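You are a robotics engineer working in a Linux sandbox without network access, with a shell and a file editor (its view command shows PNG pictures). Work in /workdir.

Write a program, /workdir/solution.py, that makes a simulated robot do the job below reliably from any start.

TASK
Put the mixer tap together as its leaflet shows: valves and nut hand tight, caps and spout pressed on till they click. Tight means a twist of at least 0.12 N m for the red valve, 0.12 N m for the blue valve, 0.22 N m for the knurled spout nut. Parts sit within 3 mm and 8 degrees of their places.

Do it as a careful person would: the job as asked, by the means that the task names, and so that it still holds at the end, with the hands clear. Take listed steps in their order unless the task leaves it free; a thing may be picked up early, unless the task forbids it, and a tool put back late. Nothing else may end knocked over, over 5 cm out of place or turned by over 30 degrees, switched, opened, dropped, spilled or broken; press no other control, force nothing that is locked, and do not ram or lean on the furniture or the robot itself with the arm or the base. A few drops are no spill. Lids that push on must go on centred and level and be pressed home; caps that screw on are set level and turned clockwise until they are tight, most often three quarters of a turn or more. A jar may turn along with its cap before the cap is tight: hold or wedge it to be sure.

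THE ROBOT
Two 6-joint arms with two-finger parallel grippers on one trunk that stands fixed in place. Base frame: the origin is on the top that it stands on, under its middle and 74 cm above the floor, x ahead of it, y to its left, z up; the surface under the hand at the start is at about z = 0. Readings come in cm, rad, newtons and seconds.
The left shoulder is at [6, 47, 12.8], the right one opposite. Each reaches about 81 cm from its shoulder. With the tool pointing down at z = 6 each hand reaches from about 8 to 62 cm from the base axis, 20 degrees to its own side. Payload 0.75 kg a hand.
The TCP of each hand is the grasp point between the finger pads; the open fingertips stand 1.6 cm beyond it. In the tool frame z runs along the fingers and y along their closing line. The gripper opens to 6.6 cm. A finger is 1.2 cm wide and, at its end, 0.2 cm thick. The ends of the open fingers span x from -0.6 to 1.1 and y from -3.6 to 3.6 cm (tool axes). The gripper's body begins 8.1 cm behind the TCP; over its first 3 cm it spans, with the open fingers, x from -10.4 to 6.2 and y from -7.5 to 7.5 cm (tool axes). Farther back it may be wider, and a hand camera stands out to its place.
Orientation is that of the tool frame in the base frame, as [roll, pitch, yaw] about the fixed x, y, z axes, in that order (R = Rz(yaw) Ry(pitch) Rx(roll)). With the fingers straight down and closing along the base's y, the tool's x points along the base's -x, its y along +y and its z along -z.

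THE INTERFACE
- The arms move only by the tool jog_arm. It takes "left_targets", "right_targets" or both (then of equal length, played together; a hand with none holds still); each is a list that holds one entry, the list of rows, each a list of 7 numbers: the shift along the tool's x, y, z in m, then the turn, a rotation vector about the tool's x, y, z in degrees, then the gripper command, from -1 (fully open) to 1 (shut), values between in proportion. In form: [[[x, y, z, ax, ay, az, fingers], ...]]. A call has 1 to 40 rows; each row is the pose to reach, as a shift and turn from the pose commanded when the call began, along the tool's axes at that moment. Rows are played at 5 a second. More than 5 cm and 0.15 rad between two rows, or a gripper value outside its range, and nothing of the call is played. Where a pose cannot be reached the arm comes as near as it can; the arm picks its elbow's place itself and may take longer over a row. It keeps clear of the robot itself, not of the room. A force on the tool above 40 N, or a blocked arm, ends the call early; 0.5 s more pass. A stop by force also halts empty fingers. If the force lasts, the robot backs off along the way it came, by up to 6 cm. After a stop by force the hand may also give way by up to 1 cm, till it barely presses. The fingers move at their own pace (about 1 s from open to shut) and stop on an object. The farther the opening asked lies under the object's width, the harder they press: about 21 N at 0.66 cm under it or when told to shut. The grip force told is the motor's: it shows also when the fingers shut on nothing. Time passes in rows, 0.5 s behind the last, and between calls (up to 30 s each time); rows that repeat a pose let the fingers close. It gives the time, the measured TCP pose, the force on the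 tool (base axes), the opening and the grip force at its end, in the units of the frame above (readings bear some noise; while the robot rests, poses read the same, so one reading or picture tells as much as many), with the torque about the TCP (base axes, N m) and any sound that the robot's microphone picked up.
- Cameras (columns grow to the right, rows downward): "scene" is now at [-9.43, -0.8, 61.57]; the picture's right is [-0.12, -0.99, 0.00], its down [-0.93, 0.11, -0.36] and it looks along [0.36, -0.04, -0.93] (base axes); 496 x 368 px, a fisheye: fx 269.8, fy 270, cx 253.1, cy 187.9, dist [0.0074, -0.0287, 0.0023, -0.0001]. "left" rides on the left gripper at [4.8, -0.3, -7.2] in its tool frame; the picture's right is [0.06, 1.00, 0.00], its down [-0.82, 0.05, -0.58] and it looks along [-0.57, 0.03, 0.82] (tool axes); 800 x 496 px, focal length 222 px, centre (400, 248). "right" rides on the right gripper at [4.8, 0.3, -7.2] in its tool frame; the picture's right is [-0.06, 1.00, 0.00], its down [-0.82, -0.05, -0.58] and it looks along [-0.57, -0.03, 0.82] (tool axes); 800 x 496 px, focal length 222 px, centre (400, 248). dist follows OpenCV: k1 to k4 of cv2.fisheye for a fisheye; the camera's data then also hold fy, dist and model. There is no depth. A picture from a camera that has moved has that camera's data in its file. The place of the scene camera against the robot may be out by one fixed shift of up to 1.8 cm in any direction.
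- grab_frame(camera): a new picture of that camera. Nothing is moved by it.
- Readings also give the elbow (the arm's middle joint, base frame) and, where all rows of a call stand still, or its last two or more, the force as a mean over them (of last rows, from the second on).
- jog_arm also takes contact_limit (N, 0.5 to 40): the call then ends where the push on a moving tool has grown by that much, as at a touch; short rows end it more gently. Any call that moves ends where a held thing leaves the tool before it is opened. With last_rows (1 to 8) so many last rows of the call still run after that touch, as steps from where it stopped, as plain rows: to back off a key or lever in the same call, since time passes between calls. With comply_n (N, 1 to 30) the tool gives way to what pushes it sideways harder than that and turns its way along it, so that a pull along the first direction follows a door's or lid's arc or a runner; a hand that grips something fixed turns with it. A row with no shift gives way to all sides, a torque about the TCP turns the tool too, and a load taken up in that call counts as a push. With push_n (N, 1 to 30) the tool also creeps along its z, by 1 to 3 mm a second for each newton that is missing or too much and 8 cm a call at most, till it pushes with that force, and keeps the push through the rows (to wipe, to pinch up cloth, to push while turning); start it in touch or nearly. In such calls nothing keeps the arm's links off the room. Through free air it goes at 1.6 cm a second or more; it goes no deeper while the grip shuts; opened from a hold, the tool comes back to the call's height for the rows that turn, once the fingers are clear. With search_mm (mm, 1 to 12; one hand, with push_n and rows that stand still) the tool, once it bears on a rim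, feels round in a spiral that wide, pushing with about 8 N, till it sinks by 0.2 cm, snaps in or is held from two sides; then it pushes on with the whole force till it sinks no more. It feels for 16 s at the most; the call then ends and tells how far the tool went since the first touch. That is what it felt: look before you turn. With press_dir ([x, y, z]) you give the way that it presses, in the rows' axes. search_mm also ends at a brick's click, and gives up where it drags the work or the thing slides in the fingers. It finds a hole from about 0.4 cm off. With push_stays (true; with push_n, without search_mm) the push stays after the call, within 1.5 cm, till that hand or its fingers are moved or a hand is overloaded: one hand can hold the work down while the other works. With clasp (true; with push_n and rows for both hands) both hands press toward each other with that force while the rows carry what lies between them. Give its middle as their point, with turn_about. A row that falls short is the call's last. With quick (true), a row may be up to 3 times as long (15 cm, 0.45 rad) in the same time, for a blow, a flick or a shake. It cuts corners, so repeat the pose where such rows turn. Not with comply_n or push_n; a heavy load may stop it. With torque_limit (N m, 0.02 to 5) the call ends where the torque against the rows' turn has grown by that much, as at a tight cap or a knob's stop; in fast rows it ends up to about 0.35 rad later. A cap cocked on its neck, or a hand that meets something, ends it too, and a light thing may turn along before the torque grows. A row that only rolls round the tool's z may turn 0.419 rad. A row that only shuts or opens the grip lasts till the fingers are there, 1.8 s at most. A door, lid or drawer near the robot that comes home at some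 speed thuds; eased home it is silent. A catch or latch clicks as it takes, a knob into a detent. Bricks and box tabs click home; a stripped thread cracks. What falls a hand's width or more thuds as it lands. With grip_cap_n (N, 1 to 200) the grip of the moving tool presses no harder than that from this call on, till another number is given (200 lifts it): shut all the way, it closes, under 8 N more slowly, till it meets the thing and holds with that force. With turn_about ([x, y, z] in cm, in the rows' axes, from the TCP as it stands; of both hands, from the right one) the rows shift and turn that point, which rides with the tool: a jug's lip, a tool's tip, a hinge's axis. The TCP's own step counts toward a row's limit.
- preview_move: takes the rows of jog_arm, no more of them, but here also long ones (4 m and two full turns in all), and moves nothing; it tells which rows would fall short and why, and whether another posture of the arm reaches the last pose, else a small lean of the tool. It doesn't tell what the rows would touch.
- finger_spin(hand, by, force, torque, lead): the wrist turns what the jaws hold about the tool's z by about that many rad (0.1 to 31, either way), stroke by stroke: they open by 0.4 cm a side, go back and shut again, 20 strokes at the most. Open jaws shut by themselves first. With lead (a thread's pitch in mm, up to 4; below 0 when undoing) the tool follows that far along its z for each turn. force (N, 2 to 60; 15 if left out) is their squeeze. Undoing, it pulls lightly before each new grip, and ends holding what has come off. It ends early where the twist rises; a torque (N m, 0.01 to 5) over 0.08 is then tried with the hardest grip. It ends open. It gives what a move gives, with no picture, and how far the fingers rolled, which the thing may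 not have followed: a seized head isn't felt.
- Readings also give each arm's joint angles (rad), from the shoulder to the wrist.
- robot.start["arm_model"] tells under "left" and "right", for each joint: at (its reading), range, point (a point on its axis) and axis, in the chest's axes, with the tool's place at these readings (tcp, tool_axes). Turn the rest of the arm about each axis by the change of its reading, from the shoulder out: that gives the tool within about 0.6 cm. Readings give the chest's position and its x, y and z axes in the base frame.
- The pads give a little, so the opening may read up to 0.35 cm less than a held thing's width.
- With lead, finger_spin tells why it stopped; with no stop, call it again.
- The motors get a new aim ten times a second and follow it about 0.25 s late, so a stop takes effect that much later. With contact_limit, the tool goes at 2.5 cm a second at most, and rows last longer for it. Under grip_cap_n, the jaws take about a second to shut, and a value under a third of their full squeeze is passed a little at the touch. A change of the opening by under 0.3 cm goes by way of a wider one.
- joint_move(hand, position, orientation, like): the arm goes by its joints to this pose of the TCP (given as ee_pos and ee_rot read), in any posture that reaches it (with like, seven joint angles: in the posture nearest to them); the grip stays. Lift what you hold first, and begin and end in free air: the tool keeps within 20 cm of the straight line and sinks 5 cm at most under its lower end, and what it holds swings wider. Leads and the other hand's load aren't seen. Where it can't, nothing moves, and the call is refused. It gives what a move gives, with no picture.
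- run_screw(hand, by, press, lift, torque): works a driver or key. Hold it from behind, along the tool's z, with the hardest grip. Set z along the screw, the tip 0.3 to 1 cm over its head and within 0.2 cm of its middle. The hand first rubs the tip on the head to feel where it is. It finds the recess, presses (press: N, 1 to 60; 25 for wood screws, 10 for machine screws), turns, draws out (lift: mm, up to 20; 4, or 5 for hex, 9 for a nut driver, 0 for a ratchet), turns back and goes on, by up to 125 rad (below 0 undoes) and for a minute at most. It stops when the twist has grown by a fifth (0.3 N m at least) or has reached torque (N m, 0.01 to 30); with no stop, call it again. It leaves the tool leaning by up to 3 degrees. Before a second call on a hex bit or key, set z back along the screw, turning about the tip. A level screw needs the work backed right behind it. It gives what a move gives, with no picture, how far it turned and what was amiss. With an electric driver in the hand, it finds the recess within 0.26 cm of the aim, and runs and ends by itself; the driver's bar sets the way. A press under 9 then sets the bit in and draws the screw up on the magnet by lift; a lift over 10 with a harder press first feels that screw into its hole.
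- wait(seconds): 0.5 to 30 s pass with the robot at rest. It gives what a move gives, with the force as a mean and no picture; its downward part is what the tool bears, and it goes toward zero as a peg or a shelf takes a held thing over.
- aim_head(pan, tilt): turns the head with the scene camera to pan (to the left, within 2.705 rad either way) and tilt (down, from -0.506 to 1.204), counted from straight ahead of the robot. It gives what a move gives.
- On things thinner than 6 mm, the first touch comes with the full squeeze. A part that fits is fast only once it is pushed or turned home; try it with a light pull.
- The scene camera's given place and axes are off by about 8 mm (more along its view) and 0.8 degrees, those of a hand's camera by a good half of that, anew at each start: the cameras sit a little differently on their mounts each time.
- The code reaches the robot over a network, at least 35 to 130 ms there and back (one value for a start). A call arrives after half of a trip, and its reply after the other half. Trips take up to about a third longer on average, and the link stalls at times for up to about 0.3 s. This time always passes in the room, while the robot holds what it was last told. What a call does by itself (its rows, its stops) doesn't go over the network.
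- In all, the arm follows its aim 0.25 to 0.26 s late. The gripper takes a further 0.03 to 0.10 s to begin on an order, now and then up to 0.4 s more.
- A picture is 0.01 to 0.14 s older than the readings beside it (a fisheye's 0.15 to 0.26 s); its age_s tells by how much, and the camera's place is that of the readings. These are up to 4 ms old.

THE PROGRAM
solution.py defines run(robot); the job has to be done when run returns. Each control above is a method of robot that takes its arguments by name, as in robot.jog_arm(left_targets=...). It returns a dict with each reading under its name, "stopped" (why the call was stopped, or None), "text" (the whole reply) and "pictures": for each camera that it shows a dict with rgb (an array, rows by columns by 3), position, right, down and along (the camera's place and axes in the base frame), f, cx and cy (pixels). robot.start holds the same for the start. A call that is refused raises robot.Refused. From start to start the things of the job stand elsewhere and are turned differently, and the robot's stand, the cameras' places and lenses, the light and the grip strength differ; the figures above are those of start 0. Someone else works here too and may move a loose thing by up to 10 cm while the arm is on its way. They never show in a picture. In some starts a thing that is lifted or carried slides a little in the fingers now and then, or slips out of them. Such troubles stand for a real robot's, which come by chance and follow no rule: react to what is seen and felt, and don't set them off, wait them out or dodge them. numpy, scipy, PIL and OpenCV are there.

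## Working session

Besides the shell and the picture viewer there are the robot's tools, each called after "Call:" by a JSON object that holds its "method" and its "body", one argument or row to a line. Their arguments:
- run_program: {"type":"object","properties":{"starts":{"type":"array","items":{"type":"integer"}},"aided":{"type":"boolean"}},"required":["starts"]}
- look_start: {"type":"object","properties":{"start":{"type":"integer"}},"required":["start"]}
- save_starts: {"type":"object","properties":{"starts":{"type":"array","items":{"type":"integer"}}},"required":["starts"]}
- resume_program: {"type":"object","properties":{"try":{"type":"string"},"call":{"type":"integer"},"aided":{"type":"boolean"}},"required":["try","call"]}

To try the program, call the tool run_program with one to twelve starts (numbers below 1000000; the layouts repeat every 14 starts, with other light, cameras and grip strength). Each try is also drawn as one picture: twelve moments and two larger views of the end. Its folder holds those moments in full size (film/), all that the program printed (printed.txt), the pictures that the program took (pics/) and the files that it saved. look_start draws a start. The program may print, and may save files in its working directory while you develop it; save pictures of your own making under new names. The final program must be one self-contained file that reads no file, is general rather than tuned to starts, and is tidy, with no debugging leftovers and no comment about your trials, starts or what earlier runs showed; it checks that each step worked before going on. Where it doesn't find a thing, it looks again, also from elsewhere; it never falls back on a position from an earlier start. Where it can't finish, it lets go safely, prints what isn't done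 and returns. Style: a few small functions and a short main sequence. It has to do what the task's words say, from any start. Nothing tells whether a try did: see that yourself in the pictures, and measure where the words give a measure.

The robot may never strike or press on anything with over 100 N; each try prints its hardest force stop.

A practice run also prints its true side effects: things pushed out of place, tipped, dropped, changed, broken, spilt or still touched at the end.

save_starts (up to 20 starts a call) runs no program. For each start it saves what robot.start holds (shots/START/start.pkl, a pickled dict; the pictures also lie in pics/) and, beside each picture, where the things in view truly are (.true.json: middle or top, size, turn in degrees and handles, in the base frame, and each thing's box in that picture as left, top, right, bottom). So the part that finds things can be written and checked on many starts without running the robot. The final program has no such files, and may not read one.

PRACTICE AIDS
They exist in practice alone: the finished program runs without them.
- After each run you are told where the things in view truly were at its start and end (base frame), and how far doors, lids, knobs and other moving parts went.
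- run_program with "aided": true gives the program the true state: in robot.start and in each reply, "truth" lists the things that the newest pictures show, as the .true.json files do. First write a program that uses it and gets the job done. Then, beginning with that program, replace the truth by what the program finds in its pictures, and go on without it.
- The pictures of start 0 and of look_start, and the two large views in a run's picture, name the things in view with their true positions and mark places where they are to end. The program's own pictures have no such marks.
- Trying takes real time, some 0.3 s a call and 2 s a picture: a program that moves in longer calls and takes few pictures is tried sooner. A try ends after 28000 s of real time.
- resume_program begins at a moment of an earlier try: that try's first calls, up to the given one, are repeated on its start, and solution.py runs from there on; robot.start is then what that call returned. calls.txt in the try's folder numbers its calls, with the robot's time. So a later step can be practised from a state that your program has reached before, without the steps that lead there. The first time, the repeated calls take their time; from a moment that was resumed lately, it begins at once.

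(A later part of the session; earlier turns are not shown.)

View /workdir/runs/026_start134/film.png

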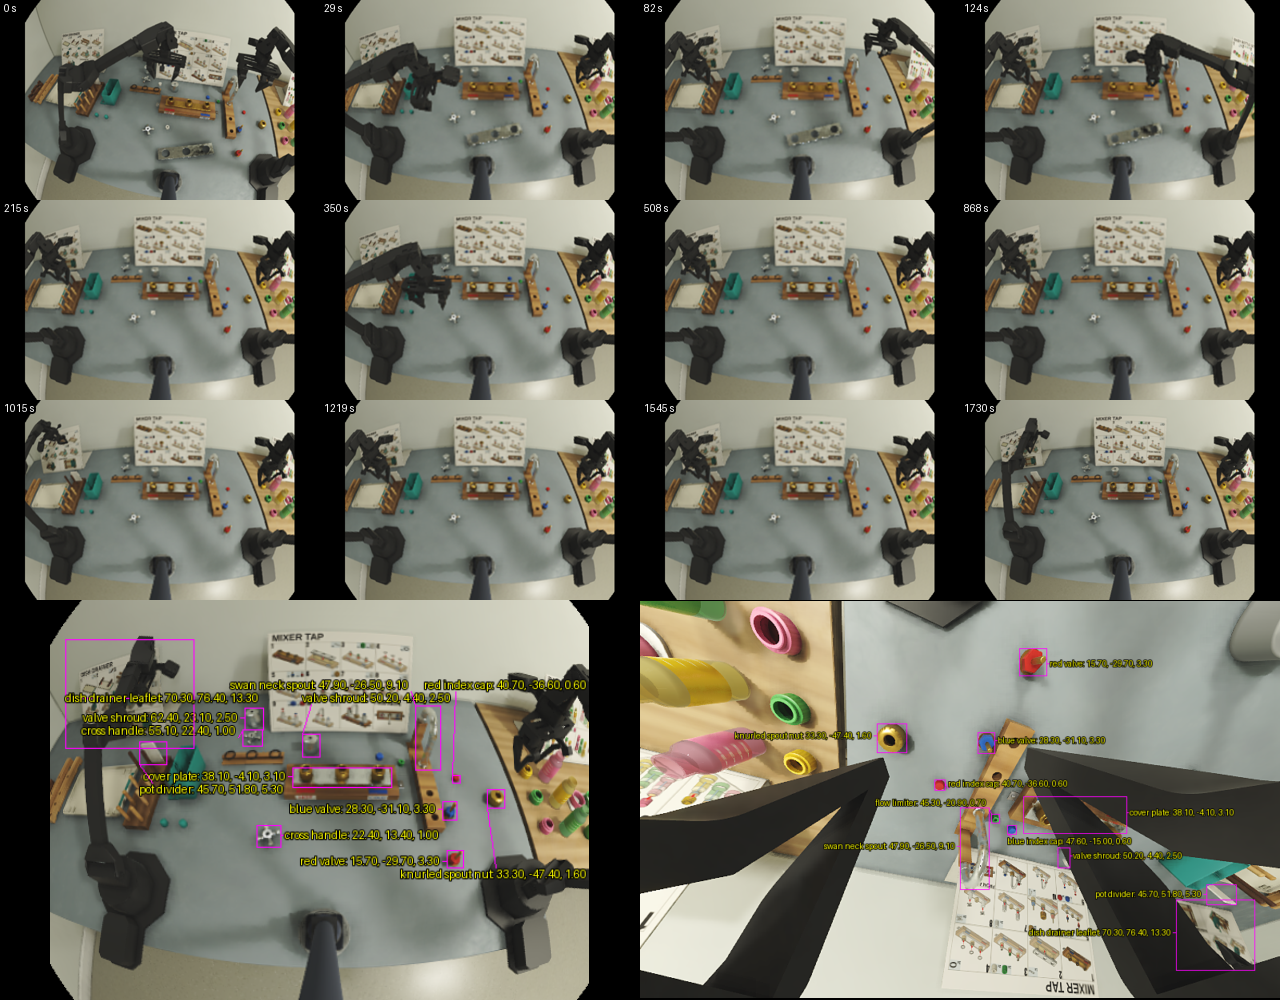

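View /workdir/runs/026_start138/film.png

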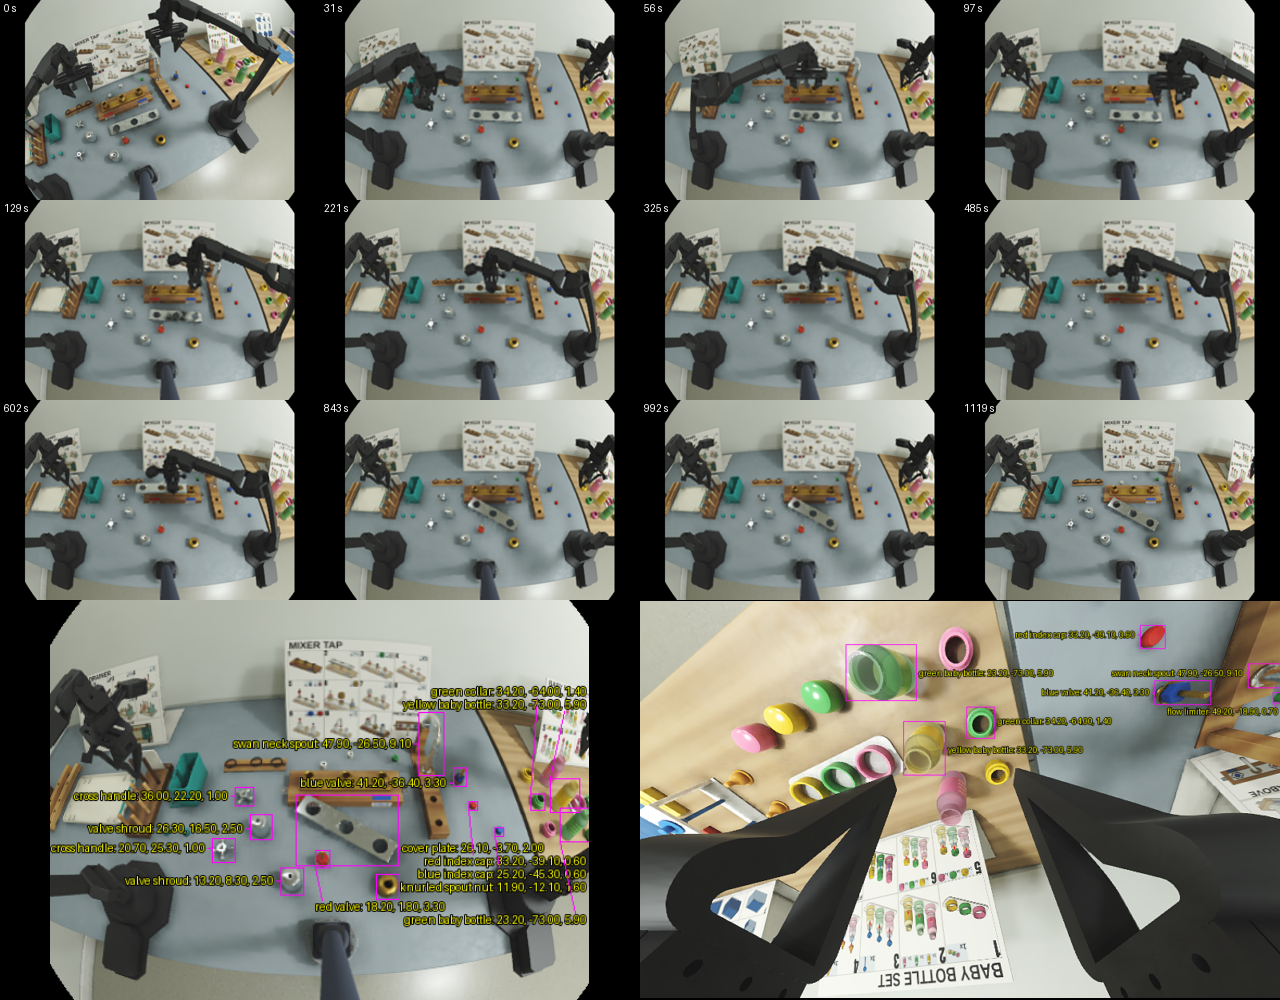

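```bash
cd /workdir && ls runs/026_start138/pics | grep png | tr '\n' ' ' | cut -c1-1500; echo; cat runs/026_start138/pics/$(ls runs/026_start138/pics | grep json | sed -n 45p); echo; awk '$4=="grab_frame"{printf "%s@%s ",$1,$2}' runs/026_start138/calls.txt | cut -c 300-1400; echo; cat dev/mont.py | head -40; cat src/55_finding.py
```

```text
000_left.png 000_right.png 000_scene.png 005_scene.png 006_left.png 008_left.png 011_left.png 013_left.png 016_left.png 018_left.png 021_left.png 023_left.png 026_left.png 028_left.png 031_left.png 035_left.png 038_left.png 042_left.png 044_left.png 047_left.png 049_left.png 052_left.png 054_left.png 057_right.png 059_right.png 061_right.png 064_right.png 066_right.png 069_right.png 071_right.png 074_right.png 076_right.png 079_right.png 081_right.png 085_right.png 088_right.png 091_right.png 094_right.png 096_right.png 099_right.png 101_right.png 103_right.png 108_right.png 110_right.png 120_right.png 178_right.png 236_right.png 290_right.png 300_right.png 302_right.png 306_right.png 308_right.png 310_right.png 312_right.png 314_right.png 316_right.png 320_left.png 322_left.png 324_left.png 326_left.png 328_left.png 330_left.png 332_left.png 334_left.png 336_left.png 338_left.png 341_left.png 344_left.png 347_right.png 349_right.png 351_right.png 353_right.png 355_right.png 357_right.png 359_right.png 361_right.png 363_right.png 365_right.png 369_right.png 371_right.png 374_right.png 376_right.png 378_right.png 380_right.png 382_right.png 384_right.png 388_left.png 390_left.png 392_left.png 394_left.png 396_left.png 398_left.png 400_left.png 402_left.png 404_left.png 406_left.png 409_left.png 411_left.png 414_left.png 416_left.png 418_left.png 420_left.png 422_left.png 425_right.png 427_right.png 429_right.png 431_right.png 433_right.png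 435_right.png 437_right.png 439_right

{"position": [38.21, -6.3, 16.72], "right": [-0.9952, 0.0913, 0.0335], "down": [0.0941, 0.8163, 0.5699], "along": [0.0246, 0.5704, -0.821], "f": 221.5, "cx": 400.0, "cy": 248.0, "age_s": 0.107}
1@139.9 83@143.2 86@182.7 88@184.3 97@196.2 148@355.8 200@516.5 250@678.3 259@691.2 261@692.9 265@698.5 267@701.3 269@703.5 271@706.1 273@708.2 275@711.0 278@721.1 280@723.1 282@725.7 284@728.1 286@731.4 288@736.0 290@737.4 292@741.6 294@744.5 296@747.7 299@755.4 301@759.4 304@766.9 306@769.0 308@771.6 310@774.0 312@777.8 314@782.7 316@784.1 318@788.4 320@791.8 322@795.0 325@802.5 327@806.5 330@820.8 332@824.2 334@826.2 336@828.8 338@830.9 340@834.4 343@844.9 345@847.5 347@850.2 349@852.6 351@855.8 353@860.4 355@862.5 357@866.7 359@869.6 361@872.9 364@880.4 366@884.6 368@889.2 370@891.2 372@893.6 374@895.5 376@897.9 379@904.0 381@906.0 383@908.6 385@911.0 387@914.9 389@919.5 391@920.9 393@925.1 395@928.0 397@931.2 400@939.3 402@943.3 404@947.9 406@950.0 408@952.4 410@954.2 412@956.6 415@971.3 417@974.7 419@976.7 421@979.4 423@981.4 425@984.8 428@994.7 430@996.7 432@999.3 434@1001.7 436@1005.6 438@1010.2 440@1011.6 442@1015.8 444@1019.2 446@1022.5 449@1030.6 451@1034.6 453@1039.6 455@1041.6 457@1044.0 459@1045.8 461@1048.2 464@1054.3 466@1057.0 468@1059.6 470@1062.0 472@1065.8 474@1070

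import pickle, numpy as np, cv2
ims=[]
for i in range(14):
    s=pickle.load(open(f'shots/{i}/start.pkl','rb'))
    im=s['pictures']['scene']['rgb'][:,:,::-1].copy()
    cv2.putText(im,str(i),(5,20),0,0.7,(0,0,255),2)
    ims.append(im)
def grid(ims,c):
    while len(ims)%c: ims=ims+[np.zeros_like(ims[0])]
    return np.vstack([np.hstack(ims[i:i+c]) for i in range(0,len(ims),c)])
cv2.imwrite('tmp/m0.png',grid(ims[:6],3))
cv2.imwrite('tmp/m1.png',grid(ims[6:],4))
s=pickle.load(open(f'shots/0/start.pkl','rb'))
cv2.imwrite('tmp/s0.png',cv2.resize(s['pictures']['scene']['rgb'][:,:,::-1],None,fx=3,fy=3,interpolation=cv2.INTER_CUBIC))

# ---------------------------------------------------------------- finding things

CELL = 0.25
CELLS = lattice(np.arange(-42, 42, CELL), np.arange(-70, 70, CELL), [0]).reshape(336, 560, 3)


def tiles(size):
    return [np.s_[i:i + size, j:j + size] for i in range(0, CELLS.shape[0], size) for j in range(0, CELLS.shape[1], size)]


def footprint(solids, cells=CELLS):
    """The height of the solids over each cell."""
    heights = np.zeros(cells.shape[:2], "f4")
    for solid in sorted(solids, key=lambda solid: solid.points[:, 2].max()):
        outline = cv2.convexHull(((solid.points - cells[0, 0])[:, 1::-1] / CELL).round().astype("i4"))
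        cv2.fillConvexPoly(heights, outline, float(solid.points[:, 2].max()))
    return heights


def widened(heights, margin):
    size = 2 * round(abs(margin) / CELL) + 1
    change = cv2.dilate if margin > 0 else cv2.erode
    return change(heights.astype("f4"), cv2.getStructuringElement(cv2.MORPH_ELLIPSE, (size, size)))


def materials_in(picture):
    """For each pixel the material that its colour tells, as an index: chrome for any grey, rim for any other tint."""
    logs = np.log(cv2.GaussianBlur(picture.image.astype("f4"), (0, 0), 1.0) + 12)
    slope = np.hypot(*(cv2.Sobel(logs, -1, *order, scale=1 / 8) for order in ((1, 0), (0, 1)))).max(2)
    smooth = ((cv2.dilate(slope, np.ones((3, 3))) < 0.02) * picture.free).astype("u1")
    tones = np.log(picture.image.astype("f4") + 12) @ np.array([(1 / 3, 1, 0), (1 / 3, -1, 1), (1 / 3, 0, -1)], "f4")
    pixels = picture.project(CELLS[48:208:4, 140:420:4])
    table = sample(tones, pixels)[sample(smooth, pixels) > 0]
    tones -= np.median(table, 0) if len(table) else (5, 0, 0)
    light, red_green, green_blue = np.moveaxis(tones, 2, 0)
    plain = smooth * (abs(cv2.blur(tones, (3, 3)) + (0.2, 0, 0)) < (0.37, 0.05, 0.06)).all(2)
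    _, regions, sizes, _ = cv2.connectedComponentsWithStats(plain, connectivity=4)
    tests = dict(table=plain * (sizes[:, 4] > 1200)[regions] > 0,
                 red=(red_green > 0.6) & (green_blue < 0.35),
                 blue=(red_green + green_blue < -0.5) & (green_blue < -0.2),
                 green=(red_green < -0.25) & (green_blue > 0.2),
                 wood=(red_green + green_blue > 0.35) & (red_green > 0),
                 black=light < -0.7, rim=abs(red_green) > 0.25)
    return np.select(list(tests.values()), [MATERIALS.index(name) for name in tests], MATERIALS.index("chrome")).astype("u1")


def share_of(pictures, materials, heights):
    """For each cell, the share of the pictures that show one of the materials at its height."""
    points = (CELLS + np.multiply.outer(heights, (0, 0, 1)))[::2, ::2]
    wanted, views, hits = np.isin(MATERIALS, materials).astype("u1"), 0.1, 0
    for picture in pictures:
        pixels = picture.project(points)
        weight = sample(picture.free, pixels) * np.clip(2.5 * unit(picture.pose[:3, 3] - points)[..., 2] - 0.8, 0, 1)
        views, hits = views + weight, hits + weight * sample(wanted[picture.materials], pixels)
    return cv2.pyrUp((hits / views).astype("f4"))


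def best_views(pictures, points, count, least=0.003):
    """The pictures that show the points best: in full, from near and from above."""
    def merit(picture):
        sight = picture.pose[:3, 3] - np.mean(points, 0)
        return sample(picture.free, picture.project(points)).mean() ** 3 * sight[2] ** 2 / norm(sight) ** 3
    return [picture for picture in sorted(pictures, key=merit)[-count:] if merit(picture) >= least]


def tilt_of(pose):
    return np.arccos(pose[..., 2, 2].clip(-1, 1))


def locate(pictures, kind, guess, within, others=(), wobble=0.004):
    """The fit of a thing near the guess; it may be tilted from it by about `wobble`."""
    steps = np.linspace(-within, within, 2 * int(min(within / 0.12, 12)) + 1)
    shifts, starts = lattice(steps, steps, [0]), []
    pivot = frame(apply(guess, kind.points).mean(0))
    spins = not (kind.round and kind.radius < 4 and abs(guess[2, 2]) > 0.9)
    for turn in [0] if not spins else [-0.3, -0.15, 0, 0.15, 0.3] if kind.radius < 4 else [-0.04, 0, 0.04]:
        turned = pivot @ about("z", turn) @ inv(pivot) @ guess
        scores = sum(np.prod(scan(picture, kind.solids, turned, shifts), 0) for picture in pictures)
        starts.append((scores.max(), frame(shifts[scores.argmax()]), turned))
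    _, shift, turned = max(starts, key=lambda entry: entry[0])
    others = [solid.moved(inv(shift @ turned)) for solid in others
              if norm(solid.middle - pivot[:3, 3]) < solid.radius + kind.radius + 6]
    return Fit(pictures, kind.solids, shift @ turned, (0.3, 0.3, 0.15, wobble, wobble, 0.1 * spins), (4, 3, 2, 2),
               pivot=shift @ pivot, others=others)


def outline_matches(kind, tilt, shown):
    """Poses at which the outline of a large thing matches a map of where its material shows."""
    window, peaks, chosen = CELLS[:201, :201] - CELLS[100, 100], [], []
    for angle in np.radians(np.arange(-45, 46, 5) if kind is LEAFLET else np.arange(0, 360, 5)):
        pose = about("z", angle) @ kind.resting(tilt)
        inner = footprint([solid.moved(pose) for solid in kind.solids], window) > 0
        outer = widened(inner, 2.4) - widened(inner, 1)
        scores = cv2.filter2D(shown, -1, inner / inner.sum() - 0.6 * outer / outer.sum(), borderType=cv2.BORDER_CONSTANT)
        tops = np.argwhere(scores == widened(scores, 1))
        peaks += [(scores[i, j], CELLS[i, j], angle, pose) for i, j in tops[np.argsort(scores[tuple(tops.T)])[-3:]]]
    for _, place, angle, pose in sorted(peaks, key=lambda peak: -peak[0]):
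        if len(chosen) < 8 and all(norm(place - there) > 4 or abs(wrap(angle - turn)) > 0.25 for there, turn, _ in chosen):
            chosen.append((place, angle, frame(place) @ pose))
    return [pose for _, _, pose in chosen]


def edge_matches(pictures, kind, tilt, allowed, floor):
    """Poses over the allowed cells at which the edges of a small part match those of the pictures."""
    period = 360 if 0 < tilt < 180 else 1 if kind.round else 360 / len(kind.headings)
    matches, chosen = [], []
    for tile in tiles(16):
        places = (CELLS[tile] + floor[tile][..., None] * (0, 0, 1))[allowed[tile]]
        views = best_views(pictures, places.mean(0) + circle(2.5, 1, sides=8), 4) if len(places) else []
        if len(views) < 2:
            continue
        middle, scores = places.mean(0), np.zeros((4, 16, 16), "f4")
        for angle in np.radians(np.arange(0, period, 22.5)):
            guess = frame(middle) @ about("z", angle) @ kind.resting(tilt)
            scores[:len(views), allowed[tile]] = [np.prod(scan(view, kind.solids, guess, places - middle), 0) for view in views]
            fused = np.sort(ndimage.maximum_filter(scores, (1, 3, 3)) + 0.2 * scores, 0)[1:].mean(0)[allowed[tile]]
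            matches.append((fused.max(), places[fused.argmax()], frame(places[fused.argmax()] - middle) @ guess))
    for _, place, pose in sorted(matches, key=lambda match: -match[0]):
        if len(chosen) < 8 and all(norm(place - there) > 1.5 for there, _ in chosen):
            chosen.append((place, pose))
    return [pose for _, pose in chosen]


def find(pictures, kind, tilt, supports, others, area):
    """Fits of a thing that rests at about this tilt in the area, on the table or on the supports, clear of all other solids."""
    floor, rest, large = widened(footprint(supports), 0.4), kind.resting(tilt), kind.radius > 4
    free = area & (widened(footprint(others), 0.4) == 0) & (floor < 4)
    height = floor + min(apply(rest, [(0, 0, kind.waist)])[0, 2], 0.5 if kind.colour == "chrome" else 3)
    shown = share_of(pictures, ["chrome", "black"] if kind.colour == "chrome" else [kind.colour], height) * free
    if large:
        guesses = outline_matches(kind, tilt, shown ** 2)
    elif kind.colour == "chrome":
        guesses = edge_matches(pictures, kind, tilt, free & (widened(widened(shown > 0.45, -0.5), 1) > 0), floor)
    else:
        guesses = edge_matches(pictures, kind, tilt, free & (widened(shown > min(0.3 * kind.height, 0.3), 1.7) > 0), floor)
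    if 0 < tilt < 180 and not large:
        guesses += [kind.reversed(guess) for guess in guesses]
    views = [best_views(pictures, apply(guess, kind.balls[:, :3]), 5, 0 if large else 0.003) for guess in guesses]
    wobble = 0.004 if tilt in (0, *kind.tilts) else 0.15
    return [locate(seen_in, kind, guess, 0.15 * kind.radius if large else 0.4, [*supports, *others], wobble)
            for guess, seen_in in zip(guesses, views) if len(seen_in) > 1]


def unknown_things(pictures, known):
    """Prisms round whatever else stands on the table, tile by tile so that they leave the gaps free."""
    standing, prisms = widened(footprint(known), 2) == 0, []
    for level, top in (0.5, 3), (3, 6), (6, 9), (9, 13):
        standing &= share_of(pictures, [name for name in MATERIALS if name not in ("table", "chrome")], level) > 0.75
        taken = widened(widened(standing, -0.6), 0.6) > 0
        for places in (CELLS[tile][taken[tile]] for tile in tiles(28) if taken[tile].any()):
            corners = (places[:, None, :2] + lattice((-0.5, 0.5), (-0.5, 0.5)) * CELL).reshape(-1, 2)
            outline = cv2.convexHull(corners.astype("f4"))[:, 0]
            prisms.append(Solid("black", [(x, y, z) for x, y in outline for z in (-1, top)]))
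    return prisms
```

```bash
cd /workdir && cat src/60_planning.py; sed -n 60,150p src/30_models.py
```

```text
# ---------------------------------------------------------------- planning

TABLE = box("table", (-200, 200), (-200, 200), (-5, 0))
LEANS, STEEP_LEANS = np.radians((0, 10, 18, 26, 36, -10, -20, -30)), np.radians((-34, -22, 0, 30, 44, 54))


def clearance(solids, centres, radii, far=4.0):
    """How far each ball is from the nearest solid, up to `far`."""
    flat, gaps = centres.reshape(-1, 3), np.broadcast_to(far + radii, centres.shape[:-1]).flatten()
    for solid in solids:
        near = np.flatnonzero(norm(flat - solid.middle, axis=1) < solid.radius + gaps)
        gaps[near] = np.minimum(gaps[near], (flat[near] @ solid.planes[:, :3].T + solid.planes[:, 3]).max(1))
    return gaps.reshape(centres.shape[:-1]) - radii


def crowding(arm, poses, width, solids):
    """A cost for each pose, which grows as the hand nears the solids or the table."""
    centres, radii = arm.balls(arm.joints_for(poses), width)
    gaps = clearance(solids, centres, radii, far=2.0)
    gaps = np.minimum(gaps, np.where(radii > 1, centres[..., 2] - radii - 0.3, 2))
    return (0.1 * np.maximum(1.5 - gaps, 0) ** 2 + 10 * np.maximum(0.2 - gaps, 0)).sum(-1)


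def lookout(pose, rise, aside=2.5):
    """A pose above and ahead of the given one, from which the fingers do not hide its place."""
    return frame(unit(pose[..., :3, 0] * (1, 1, 0)) * -aside + (0, 0, rise)) @ pose


def awkwardness(arm, tools, width, rise, solids):
    """A cost for coming down into each of these tool poses from `rise` above it; infinite out of reach."""
    joints = arm.joints_for(tools)
    costs = 0.1 * joints[:, 5] ** 2 + 0.1 / np.maximum(joints[:, 2] - 0.4, 0.01) ** 2
    costs += 8 * np.maximum(1.5 - arm.body_gap(tools), 0) ** 2
    for failed in arm.failures:
        costs += 12 * np.exp(-norm(untwist(inv(failed) @ tools) / (4, 4, 4, 0.3, 0.3, 0.3), axis=1) ** 2)
    fine = arm.reaches(tools) & arm.reaches(up(rise + 0.5) @ tools) & arm.reaches(lookout(tools, rise))
    if fine.any():
        costs[fine] += crowding(arm, tools[fine], width, solids) + crowding(arm, lookout(tools[fine], rise), WIDEST, solids)
    return np.where(fine, costs, np.inf)


def rise_over(part, tool):
    """How far a hand that grips the part has to rise to be clear of it."""
    top = max(solid.points[:, 2].max() for solid in part.solids)
    return np.clip(top - apply(tool, [PAD])[0, 2], 0.3, 6.2) + 1.7


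def grips(part):
    """Groups of tool poses that take the part; those of one group hold it alike."""
    kind, rise, groups = part.kind, part.pose[2, 2], []
    if part.upright or (kind in (HANDLE, PLATE) and rise > 0.7):
        point = apply(part.pose, [(0, 0, kind.grip)])[0]
        yaws = heading(part.pose) + (np.array([0, np.pi]) if kind is RING and point[2] > 1.6 else kind.headings)
        return [up(0.35 * abs(lean) * (kind.height > 1)) @ pointing(point, yaws, lean) @ frame(-PAD)
                for lean in LEANS if kind is not RING or abs(lean) < 0.2]
    girths = [part.pose @ up(kind.grip if rise > 0.7 else kind.waist)]
    if kind is SPOUT and abs(part.pose[2, 1]) > 0.8:
        girths.extend(part.pose @ ARCH @ about("y", np.radians((45, 90, 135))) @ frame((-ARCH[0, 3], 0, 0)))
    cocked_in_port = kind in BUSHES and part.pose[2, 3] > PLATE_TOP + 1
    for girth in girths:
        point = np.maximum(girth[:3, 3], (-np.inf, -np.inf, LIP + 0.7 if cocked_in_port else 0.85))
        headings = [ALL_ROUND] if rise < -0.85 else np.arctan2(girth[1, 2], girth[0, 2]) + np.array([[0], [np.pi]])
        groups += [pointing(point, yaws, lean) @ frame(-PAD) for lean in STEEP_LEANS for yaws in headings]
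    return groups


def onto_tap(kind, place):
    """The ways in which a part may go onto the tap: its poses, their costs, and how far above them the hand stops and starts."""
    def ways(hold):
        spins = kind.headings - kind.headings[0] if kind.keyed else ALL_ROUND
        swivels_in_fingers = kind is HANDLE and hold[2, 2] > -0.995
        leverage = abs(apply(inv(hold), [PAD])[0, 0]) * (kind is SPOUT)
        low, high = max(kind.inside - kind.seat - 0.4, 0), kind.clear - kind.seat + 1.8
        return place @ about("z", spins), 80 * swivels_in_fingers + 20 * leverage, low, high
    return ways


def onto_table(kind, spot, tilt=0, spins=ALL_ROUND):
    """The ways in which a part may be put on the table with little drop, about upright or lying at a tilt."""
    def ways(hold):
        if hold[2, 2] < -0.85 and not tilt:
            return spot @ about("z", spins), 0, 0, 2
        turned = pointing((0, 0, 0), 0, np.radians(np.arange(-60, 91, 4))) @ hold
        turned = about("z", -np.arctan2(turned[:, 1, 2], turned[:, 0, 2])) @ turned
        turned[:, :3, 3] = -apply(turned, kind.points).mean(1) + turned[:, :3, 3]
        turned[:, 2, 3] -= apply(turned, kind.points)[..., 2].min(1)
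        balls = hand_balls(kind.width)
        drops = np.maximum((balls[:, 3] + 0.7 * (balls[:, 3] > 1) - apply(turned @ inv(hold), balls[:, :3])[..., 2]).max(1), 0)
        turned[:, 2, 3] += drops
        costs = ((tilt_of(turned) - tilt) / (0.15 if tilt or kind.height > 6 else 0.3)) ** 2 + 2 * drops
        costs += 30 * (1 - turned[:, 2, 1] ** 2) * (kind is SPOUT)
        chosen = np.argsort(costs)[:4]
        return (spot @ about("z", spins)[:, None] @ turned[chosen]).reshape(-1, 4, 4), np.tile(costs[chosen], len(spins)), 0, 2
    return ways


Leg = collections.namedtuple("Leg", "cost arm hold goal")


def best_leg(bench, part, ways):
    """The best way for one arm to take a part and bring it to a goal; the hold is the part's pose in the tool's frame."""
    solids, width, legs = bench.obstacles(part), part.kind.opening, [Leg(np.inf, None, None, None)]
    for arm, tools in itertools.product(bench.arms, grips(part)):
        taking = awkwardness(arm, tools, width, rise_over(part, tools[0]) + 1, solids)
        if taking.min() < np.inf:
            hold = inv(tools[taking.argmin()]) @ part.pose
            goals, costs, low, high = ways(hold)
            costs = costs + awkwardness(arm, up(low) @ goals @ inv(hold), width, high - low, solids)
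            leaning = tilt_of(about("x", np.pi) @ tools[0]) ** 2 * (15 if part.upright else 2)
            legs.append(Leg(taking.min() + costs.min() + leaning, arm, hold, goals[costs.argmin()]))
    return min(legs, key=lambda leg: leg.cost)


def onto_side(bench, part, spot, then):
    """The leg that lays a part on its side so that the next one goes best in those ways, with the cost of both."""
    pose, legs = part.pose, []
    for yaw in ALL_ROUND[::2]:
        leg = best_leg(bench, part, onto_table(part.kind, spot, np.radians(part.kind.tilts[0]), np.array([yaw])))
        if leg.arm:
            part.put(leg.goal)
        legs.append(leg._replace(cost=leg.cost + min(best_leg(bench, part, then).cost, 80)))
        part.put(pose)
    return min(legs, key=lambda leg: leg.cost)


def free_spot(bench, part, shared=False):
    """An open place on the table, not far from the part; a shared one lies in reach of both arms."""
    spots = lattice(np.arange(-27, -6), np.arange(-36, 37), [0])
    room = clearance(bench.obstacles(part), spots + (0, 0, 0.3), 0.0, far=part.kind.radius + (5 if part.upright else 9))
    spans = np.array([norm(spots[:, :2] - apply(arm.base, [arm.shoulder])[0, :2], axis=1) for arm in bench.arms])
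    nearest = norm(part.pose[:2, 3] - [apply(arm.base, [arm.shoulder])[0, :2] for arm in bench.arms], axis=1).argmin()
    stretch = np.maximum(abs((spans.max(0) if shared else spans[nearest]) - 42) - 11, 0)
    return frame(spots[np.argmax(room - 0.4 * stretch - 0.02 * norm(spots - part.pose[:3, 3], axis=1))])


def raised(arm, pose, height):
    """The pose lifted to that height, and drawn towards the shoulder as far as the arm's reach demands."""
    inward = unit((apply(arm.base, [arm.shoulder])[0] - pose[:3, 3]) * (1, 1, 0))
    shifts = np.r_[np.arange(0, 15, 0.5), -np.arange(0, 15, 0.5)]
    poses = frame(shifts[:, None] * inward + (0, 0, max(height - pose[2, 3], 0))) @ pose
    fine = arm.reaches(poses)
    return poses[fine.argmax()] if fine.any() else pose


def lift(arm, rise):
    stopped = arm.settle(raised(arm, arm.pose, arm.pose[2, 3] + rise))
    if stopped:
        raise Trouble(f"the {arm.name} hand cannot rise: {stopped}")


def travel(bench, arm, goal, opening=None):
    """Moves the hand to the goal, over everything that is in its way."""
    for other in bench.arms:
        if other is not arm and not other.parked:
            park(bench, other)
    solids, routes, width = [TABLE, *bench.obstacles(arm.part)], [], max(arm.width, opening or arm.opening)
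    load = [np.column_stack([apply(arm.hold, arm.part.kind.balls[:, :3]), arm.part.kind.balls[:, 3]])] if arm.part else ()
    for height in max(arm.pose[2, 3], goal[2, 3]) + np.arange(0, 24, 2):
        corners = [raised(arm, arm.pose, height), raised(arm, goal, height)]
        path = np.vstack([arm.joints_for(corners[0]), arm.route(*arm.joints_for(np.array(corners)), 2.0)])
        gap = clearance(solids, *arm.balls(path, width, load)).min()
        routes.append((min(gap, 1.8) - 0.02 * height, corners))
        if gap > 1.8:
            break
    arm.parked = False
    stops = [arm.pose, *max(routes, key=lambda route: route[0])[1], goal]
    corners = [pose for pose, last in zip(stops[1:-1], stops) if min(norm(pose - last), norm(pose - goal)) > 0.2]
    arm.move(*corners, goal, opening=opening)


def park(bench, arm):
    arm.parked = True
    travel(bench, arm, arm.base @ pointing((25, 38 * arm.side, 28), -0.4 * arm.side), opening=WIDEST)
    arm.parked = True
    housing = [(x, 0, -11, 3) for x in (-7.8, -4, 0, 3.4)]
    return np.vstack([*rows, *rail, *housing, (-9, 0, -9.5, 1.4), (4.8, 0, -8.2, 1.6), (0, 0, -15.5, 4.5), (0, 0, -20, 4.5)])


ALL_ROUND = np.radians(np.arange(0, 360, 15))


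class Kind:
    """A sort of part, with its foot at the origin.

    It is held `grip` above its foot, where it is `width` wide, from one of the `headings`. On the tap it passes
    over its place with its foot above `clear`, meets it at `entry`, is in it below `inside` and ends at `seat`.
    A `keyed` part has to end in line with the jig. After a fall it may lie at one of the `tilts`, in degrees.
    A fit of its edges is believed from the quality `sure` on.
    """

    def __init__(self, name, solids, grip=0, width=0, entry=0, inside=0, seat=0, clear=0,
                 headings=ALL_ROUND, keyed=False, tilts=(), sure=0.33):
        self.name, self.solids, self.grip, self.width, self.sure = name, solids, grip, width, sure
        self.entry, self.inside, self.seat, self.clear = entry, inside, seat, max(clear, entry)
        self.headings, self.keyed, self.round, self.tilts = np.array(headings), keyed, headings is ALL_ROUND, tilts
        self.points = np.vstack([solid.points for solid in solids])
        self.radius, self.height = norm(self.points[:, :2], axis=1).max(), self.points[:, 2].max()
        ends = zip(self.points.min(0), self.points.max(0))
        self.balls = lattice(*(np.linspace(low, high, int((high - low) / 2.5) + 2) for low, high in ends), [0.3])
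        self.opening, self.waist = width + (1.8 if self.height > 1 else 1.25), min(grip, self.height / 2)
        self.colour = dict(brass="wood", white="chrome").get(MATERIALS[solids[0].material], MATERIALS[solids[0].material])

    def resting(self, tilt):
        """Its pose where it rests on the origin at that tilt."""
        turn = about("x", np.radians(tilt))
        points = apply(turn, self.points)
        return frame(-np.r_[(points.min(0) + points.max(0))[:2] / 2, points[:, 2].min()]) @ turn

    def reversed(self, pose):
        """Its pose in the same room, end for end."""
        half_turn = about("z" if abs(pose[2, 2]) < 0.7 else "x", np.pi)
        middle = frame(apply(pose, [(0, 0, self.height / 2)])[0])
        return middle @ half_turn @ inv(middle) @ pose


JIG_LABELS = [box("red", (-4.6, -3.34), (6.6, 11.38), (BOARD_TOP, BOARD_TOP + 0.02)),
              box("blue", (-4.6, -3.34), (-11.38, -6.6), (BOARD_TOP, BOARD_TOP + 0.02))]
JIG = [box("wood", (-4.99, 4.82), (-14.35, 14.35), (0.08, BOARD_TOP)), *JIG_LABELS,
       box("brass", (-1.79, 1.79), (-11.42, 11.42), (BOARD_TOP, BAR_TOP)),
       *port(LEFT), *port(MIDDLE), *port(RIGHT)]
RACK = Kind("ring rack", [box("wood", (-2.2, 2.2), (-9, 9), (0, 0.35)), box("wood", (-0.6, 0.6), (-9, 9), (0, 1.5))], 1)
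STAND = Kind("spout stand", [box("wood", (-19.35, 3.25), (-2.4, 2.4), (0, 2.9)), box("wood", (3.25, 11.5), (-2.4, 2.4), (0, 0.3)),
                             box("wood", (8.7, 10.7), (-1, 1), (0, 10.2)),
                             *[disc("bore", 1, 2.9).moved(frame((x, 0, 0))) for x in (-9.45, -16.45)]], 2)
LEAFLET = Kind("leaflet", [Solid("white", [(x, y, z) for x, z in ((0, 0), (13.4, 26.5), (19.3, 0)) for y in (-21, 21)])])

PLATE = Kind("cover plate", [box("chrome", (-2.6, 2.6), (-12.25, 12.25), (0, 1.29)),
                             box("rim", (-2.6, 2.6), (-12.25, 12.25), (1.29, 1.3)),
                             *[disc("chrome", 1.8, 1.3, y=y) for y in (LEFT, MIDDLE, RIGHT)]],
             0.85, 5.2, 4.9, 2.95, BOARD_TOP, clear=LIP, headings=(-np.pi / 2, np.pi / 2), keyed=True)
SEAT = Kind("valve seat", bush("white"), 1.35, 1.7, LIP, 6.1, 3.6, tilts=[90], sure=0.36)
LIMITER = Kind("flow limiter", bush("green"), 1.35, 1.7, LIP, 6.1, 3.6, tilts=[90])
BUSHES = SEAT, LIMITER
RING = Kind("seal ring", tube("black", 0.2, 1.52, np.linspace(0, 2 * np.pi, 17), up(0.2) @ about("x", np.pi / 2)),
            0.5, 3.4, LIP, 6.22, 6.05)
VALVES = RED_VALVE, BLUE_VALVE = [Kind(f"{colour} valve", valve(colour), 2.65, 2.4, LIP, 5.95, 5.1,
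                                       headings=np.arange(6) * np.pi / 3, tilts=[104]) for colour in ("red", "blue")]
NUT = Kind("spout nut", [lathe("brass", (2.08, 0), (2.18, 0.15), (2.18, 2.87)), lathe("rim", (2.18, 2.87), (1.73, 3.2)),
                         disc("bore", 0.94, 3.2), disc("rim", 1.8, -0.01)], 1.5, 4.4, LIP, 5.1, 4.15, tilts=[90, 180])
SHROUD = Kind("valve shroud", [lathe("chrome", (2.24, 0), (1.98, 4.74)), lathe("rim", (1.98, 4.74), (1.4, 5)),
                               disc("chrome", 0.47, 5), disc("rim", 1.95, -0.01)],
              4.2, 4.0, 6.85, 4.3, PLATE_TOP, clear=STEM_TOP, tilts=[91, 180], sure=0.27)
HANDLE = Kind("cross handle", [cylinder("chrome", 1.09, 0, 1.99), disc("rim", 1.09, 1.99), disc("chrome", 0.5, 2), *spokes()],
              1.0, 2.5, STEM_TOP, 9.15, 8.8, headings=(np.arange(4) + 0.5) * np.pi / 2, keyed=True, sure=0.24)
CAPS = RED_CAP, BLUE_CAP = [Kind(f"{colour} index cap", cap(colour), 0.7, 2.15, 11.65, 11.47, 10.9, tilts=[90, 180])
                            for colour in ("red", "blue")]
ARCH = frame((4.85, 0, 11.2))
SPOUT = Kind("spout", [cylinder("chrome", 0.85, 0, 2.3), cylinder("rim", 1.35, 2.3, 2.6), cylinder("chrome", 0.94, 2.6, 11.2),
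                       *tube("chrome", 0.94, 4.85, np.linspace(0, np.pi, 9), ARCH),
                       cylinder("chrome", 0.94, 9.6, 11.2).moved(frame((9.7, 0, 0)))],
             11.0, 1.9, 7.4, 5.9, 5.1, headings=[0], keyed=True, tilts=[92, -92], sure=0.26)


class Part:
    """A thing on the bench. One that has strayed from where it was first may rest either way up."""

    def __init__(self, kind, pose, strayed=False):
        self.kind, self.fitted, self.strayed, self.turned = kind, False, strayed, 0.0
        self.put(pose)

    def put(self, pose):
        self.pose, self.solids = pose, [solid.moved(pose) for solid in self.kind.solids]
        self.upright = pose[2, 2] > 0.97
        self.hulls = [Solid("black", np.vstack([solid.points, solid.points * (1, 1, 0) - (0, 0, 1)])) for solid in self.solids]
```

```bash
cd /workdir && cat > dev/pp.py <<'EOF'
import sys, cv2, numpy as np, glob
# usage: pp.py OUT RUN cols scale idx...
out, run, cols, scale = sys.argv[1], sys.argv[2], int(sys.argv[3]), float(sys.argv[4])
ims=[]
for i in sys.argv[5:]:
    f=glob.glob(f'/workdir/runs/{run}/pics/{int(i):03d}_*.png')[0]
    im=cv2.imread(f)[::-1,::-1].copy()
    im=cv2.resize(im,None,fx=scale,fy=scale,interpolation=cv2.INTER_AREA if scale<1 else cv2.INTER_CUBIC)
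    cv2.putText(im,f.split('/')[-1],(5,20),0,0.6,(0,0,255),2)
    ims.append(im)
while len(ims)%cols: ims.append(np.zeros_like(ims[0]))
cv2.imwrite(out,np.vstack([np.hstack(ims[i:i+cols]) for i in range(0,len(ims),cols)]))
EOF
python dev/pp.py tmp/a.png 026_start138 2 0.9 108 110 120 178 236 290; ls runs/026_start134/pics | grep png | sed -n 42,110p | tr '\n' ' '; cat dev/off.py | head -60; cat src/20_vision.py | sed -n 1,260p | grep -n "def \|class "
```

```text
104_right.png 109_right.png 111_right.png 120_right.png 132_right.png 134_right.png 138_left.png 140_left.png 149_left.png 161_left.png 163_left.png 165_left.png 167_left.png 176_left.png 187_left.png 189_left.png 191_left.png 193_left.png 198_left.png 200_left.png 202_left.png 204_left.png 209_right.png 211_right.png 213_right.png 215_right.png 217_right.png 219_right.png 223_left.png 225_left.png 227_left.png 229_left.png 231_left.png 233_left.png 236_left.png 238_left.png 240_left.png 242_left.png 245_left.png 248_left.png 251_right.png 253_right.png 255_right.png 257_right.png 259_right.png 262_right.png 264_right.png 266_right.png 268_right.png 270_right.png 273_right.png 276_right.png 282_left.png 284_left.png 286_left.png 288_left.png 292_right.png 295_right.png 297_right.png 299_right.png 301_right.png 303_right.png 307_left.png 309_left.png 311_left.png 313_left.png 315_left.png 317_left.png 319_left.png from data import *
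import core as C, time
JIG={0:(33.2,-4),6:(33.2,-4),2:(33.2,-9),7:(33.2,-9),9:(33.2,-9),10:(38.2,-14)}
def jig_of(k): return np.r_[JIG.get(k%14,(38.2,-4)),0]
class Fake:
    def __init__(s,L): s.L=L; s.start=s.un(L[0]['r'])
    def un(s,r): return {**r,'pictures':{c:unpack(p) for c,p in r['pictures'].items()}}
    def grab_frame(s,camera): return s.un(s.e['r'])
DEG=np.array([1,1,1,57.3,57.3,57.3])
def draw(p,solids,T,k=1,im=None,col=(0,255,0),**kw):
    im=cv2.resize(p.image,None,fx=k,fy=k,interpolation=cv2.INTER_CUBIC) if im is None else im
    X=C.visible_edges(p,solids,T,2.0/k**.5,**kw)[0]
    if len(X):
      for u,v in (p.project(C.apply(T,X))+.5)*k-.5: cv2.circle(im,(int(round(u)),int(round(v))),0,col,1)
    return im
def logpics(run,tag=None,hand=None):
    L=load(run); out=[]; files=picfiles(run,L)
    for d in L['pics']:
        if (tag is None or tag in d['tag']) and (hand is None or hand==d['hand']):
            rgb=cv2.imread(files[d['n']])[:,:,::-1].copy(); p=C.Picture({**d['data'],'rgb':rgb}); p.rgb=rgb
            for k in d:
                setattr(p,k,d[k])
            p.truth=d['data']['truth']; p.hide(C.fingers(p.width,8)+C.knuckles(p.width),p.tool,3); out.append(p)
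    return out
def crop(p,X,r=50,k=4,im=None,flip=True):
    im=cv2.resize(p.rgb,None,fx=k,fy=k,interpolation=cv2.INTER_CUBIC) if im is None else im
    u,v=((p.project(np.array(X,float))+.5)*k).astype(int); z=cv2.getRectSubPix(im,(2*r*k,2*r*k),(float(u),float(v)))
    return np.ascontiguousarray(z[::-1,::-1] if flip else z)
def picfiles(run,L):
    fs=sorted((f for f in glob.glob(f'/workdir/runs/{run}/pics/*.png') if int(os.path.basename(f).split('_')[0])>0),key=lambda f:int(os.path.basename(f).split('_')[0]))
    ns=[c['n'] for c in L['calls'] if c['name']=='grab_frame']
    return dict(zip(ns[::-1],fs[::-1]))
def calibrated(run,tag='survey'):
    L=load(run); P=logpics(run,tag); A={}
    for d in L['arms']:
        a=C.Arm.__new__(C.Arm); vars(a).update(d); A[a.name]=a
    for p in P: p.arm=A[p.hand]; p.pose=p.arm.pose_at(p.joints)@p.arm.mount
    return P,A,L
def ticks(im,x0,x1,y0,y1,k,step=2):
    for x in range(int(x0)+1,int(x1)+1):
        if x%step==0: cv2.line(im,(0,int((x1-x)*k)),(6,int((x1-x)*k)),(255,0,255),1); cv2.putText(im,str(x),(8,int((x1-x)*k)+3),0,.35,(255,0,255))
    for y in range(int(y0)+1,int(y1)+1):
        if y%step==0: cv2.line(im,(int((y1-y)*k),0),(int((y1-y)*k),6),(255,0,255),1); cv2.putText(im,str(y),(int((y1-y)*k)-9,16),0,.35,(255,0,255))
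    return im
def ortho(P,z,x0,x1,y0,y1,k=20,step=2):
    X,Y=np.meshgrid(np.arange(x1,x0,-1/k),np.arange(y1,y0,-1/k),indexing='ij'); G=np.stack([X,Y,X*0+z],-1); S=0; W=1e-9
    for p in P:
        u=p.project(G); d=G-p.pose[:3,3]; w=C.sample(p.free,u)*(d[...,2]**2/(d**2).sum(-1)**2*400)**3; S=S+C.sample(p.rgb,u)*w[...,None]; W=W+w
    return ticks((S/W[...,None]).astype('u1'),x0,x1,y0,y1,k,step)
def runpic(run,n,L=None):
    """the picture taken in call n of a wrapped run, with the calibration of its step"""
    L=L or load(run); d=[d for d in L['pics'] if d['n']==n][0]; rgb=cv2.imread(picfiles(run,L)[n])[:,:,::-1].copy(); p=C.Picture({**d['data'],'rgb':rgb}); p.rgb=rgb
    for k in d: setattr(p,k,d[k])
    p.truth=d['data']['truth']; p.hide(C.fingers(p.width,8)+C.knuckles(p.width),p.tool,3); return p
def notes(run,*words): return [(int(l.split()[0]),l.rstrip()) for l in open(f'/workdir/runs/{run}/notes.txt') if l[0].isdigit() and all(w in l for w in words)]
def state_bench(L,tag):
    st=[s for s in L['states'] if s['tag']==tag][0]; K={x.name:x for x in [*C.ALL_PARTS,C.STAND,C.RACK,C.LEAFLET]}; b=C.Bench.__new__(C.Bench); b.arms=[]; b.mirages=[]
    for d in st['arms']: a=C.Arm.__new__(C.Arm); vars(a).update(d); b.arms.append(a)
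    b.parts=[]
    for n,T,f in st['parts']: p=C.Part(K[n],T); p.fitted=f; b.parts.append(p)
4:class Picture:
7:    def __init__(self, data):
17:    def lens(self, points):
25:    def project(self, points):
28:    def rays(self, pixels):
37:    def hide(self, solids, pose, margin=4):
44:def sample(image, pixels):
58:def contrast(inner, outer):
75:class Solid:
78:    def __init__(self, material, points):
86:    def moved(self, pose):
93:def circle(radius, z=0.0, sides=32, y=0.0):
98:def lathe(material, *profile, **options):
102:def cylinder(material, radius, bottom, top, **options):
106:def disc(material, radius, z, **options):
110:def box(material, xs, ys, zs):
114:def first_hits(solids, eye, rays):
128:def silhouette(solid, eye, step):
142:def visible_edges(picture, solids, pose, gap, others=(), ground="table"):
158:def edge_strength(picture, pixels, normals, contrasts, reach):
169:def nearest_edges(picture, pixels, normals, contrasts, reach):
180:class Fit:
186:    def __init__(self, pictures, solids, guess, spread, reaches=(8, 5, 3, 2, 2), gap=3.0, pivot=None, **scene):
208:    def compare(picture, solids, nearby, reach, gap, scene):
217:def best(fits):
221:def scan(picture, solids, guess, shifts, span=1.5, **scene):
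238:def colour_masks(picture):
248:def colour_search(picture, probes, guess, spread, pivot, seed=0):
```

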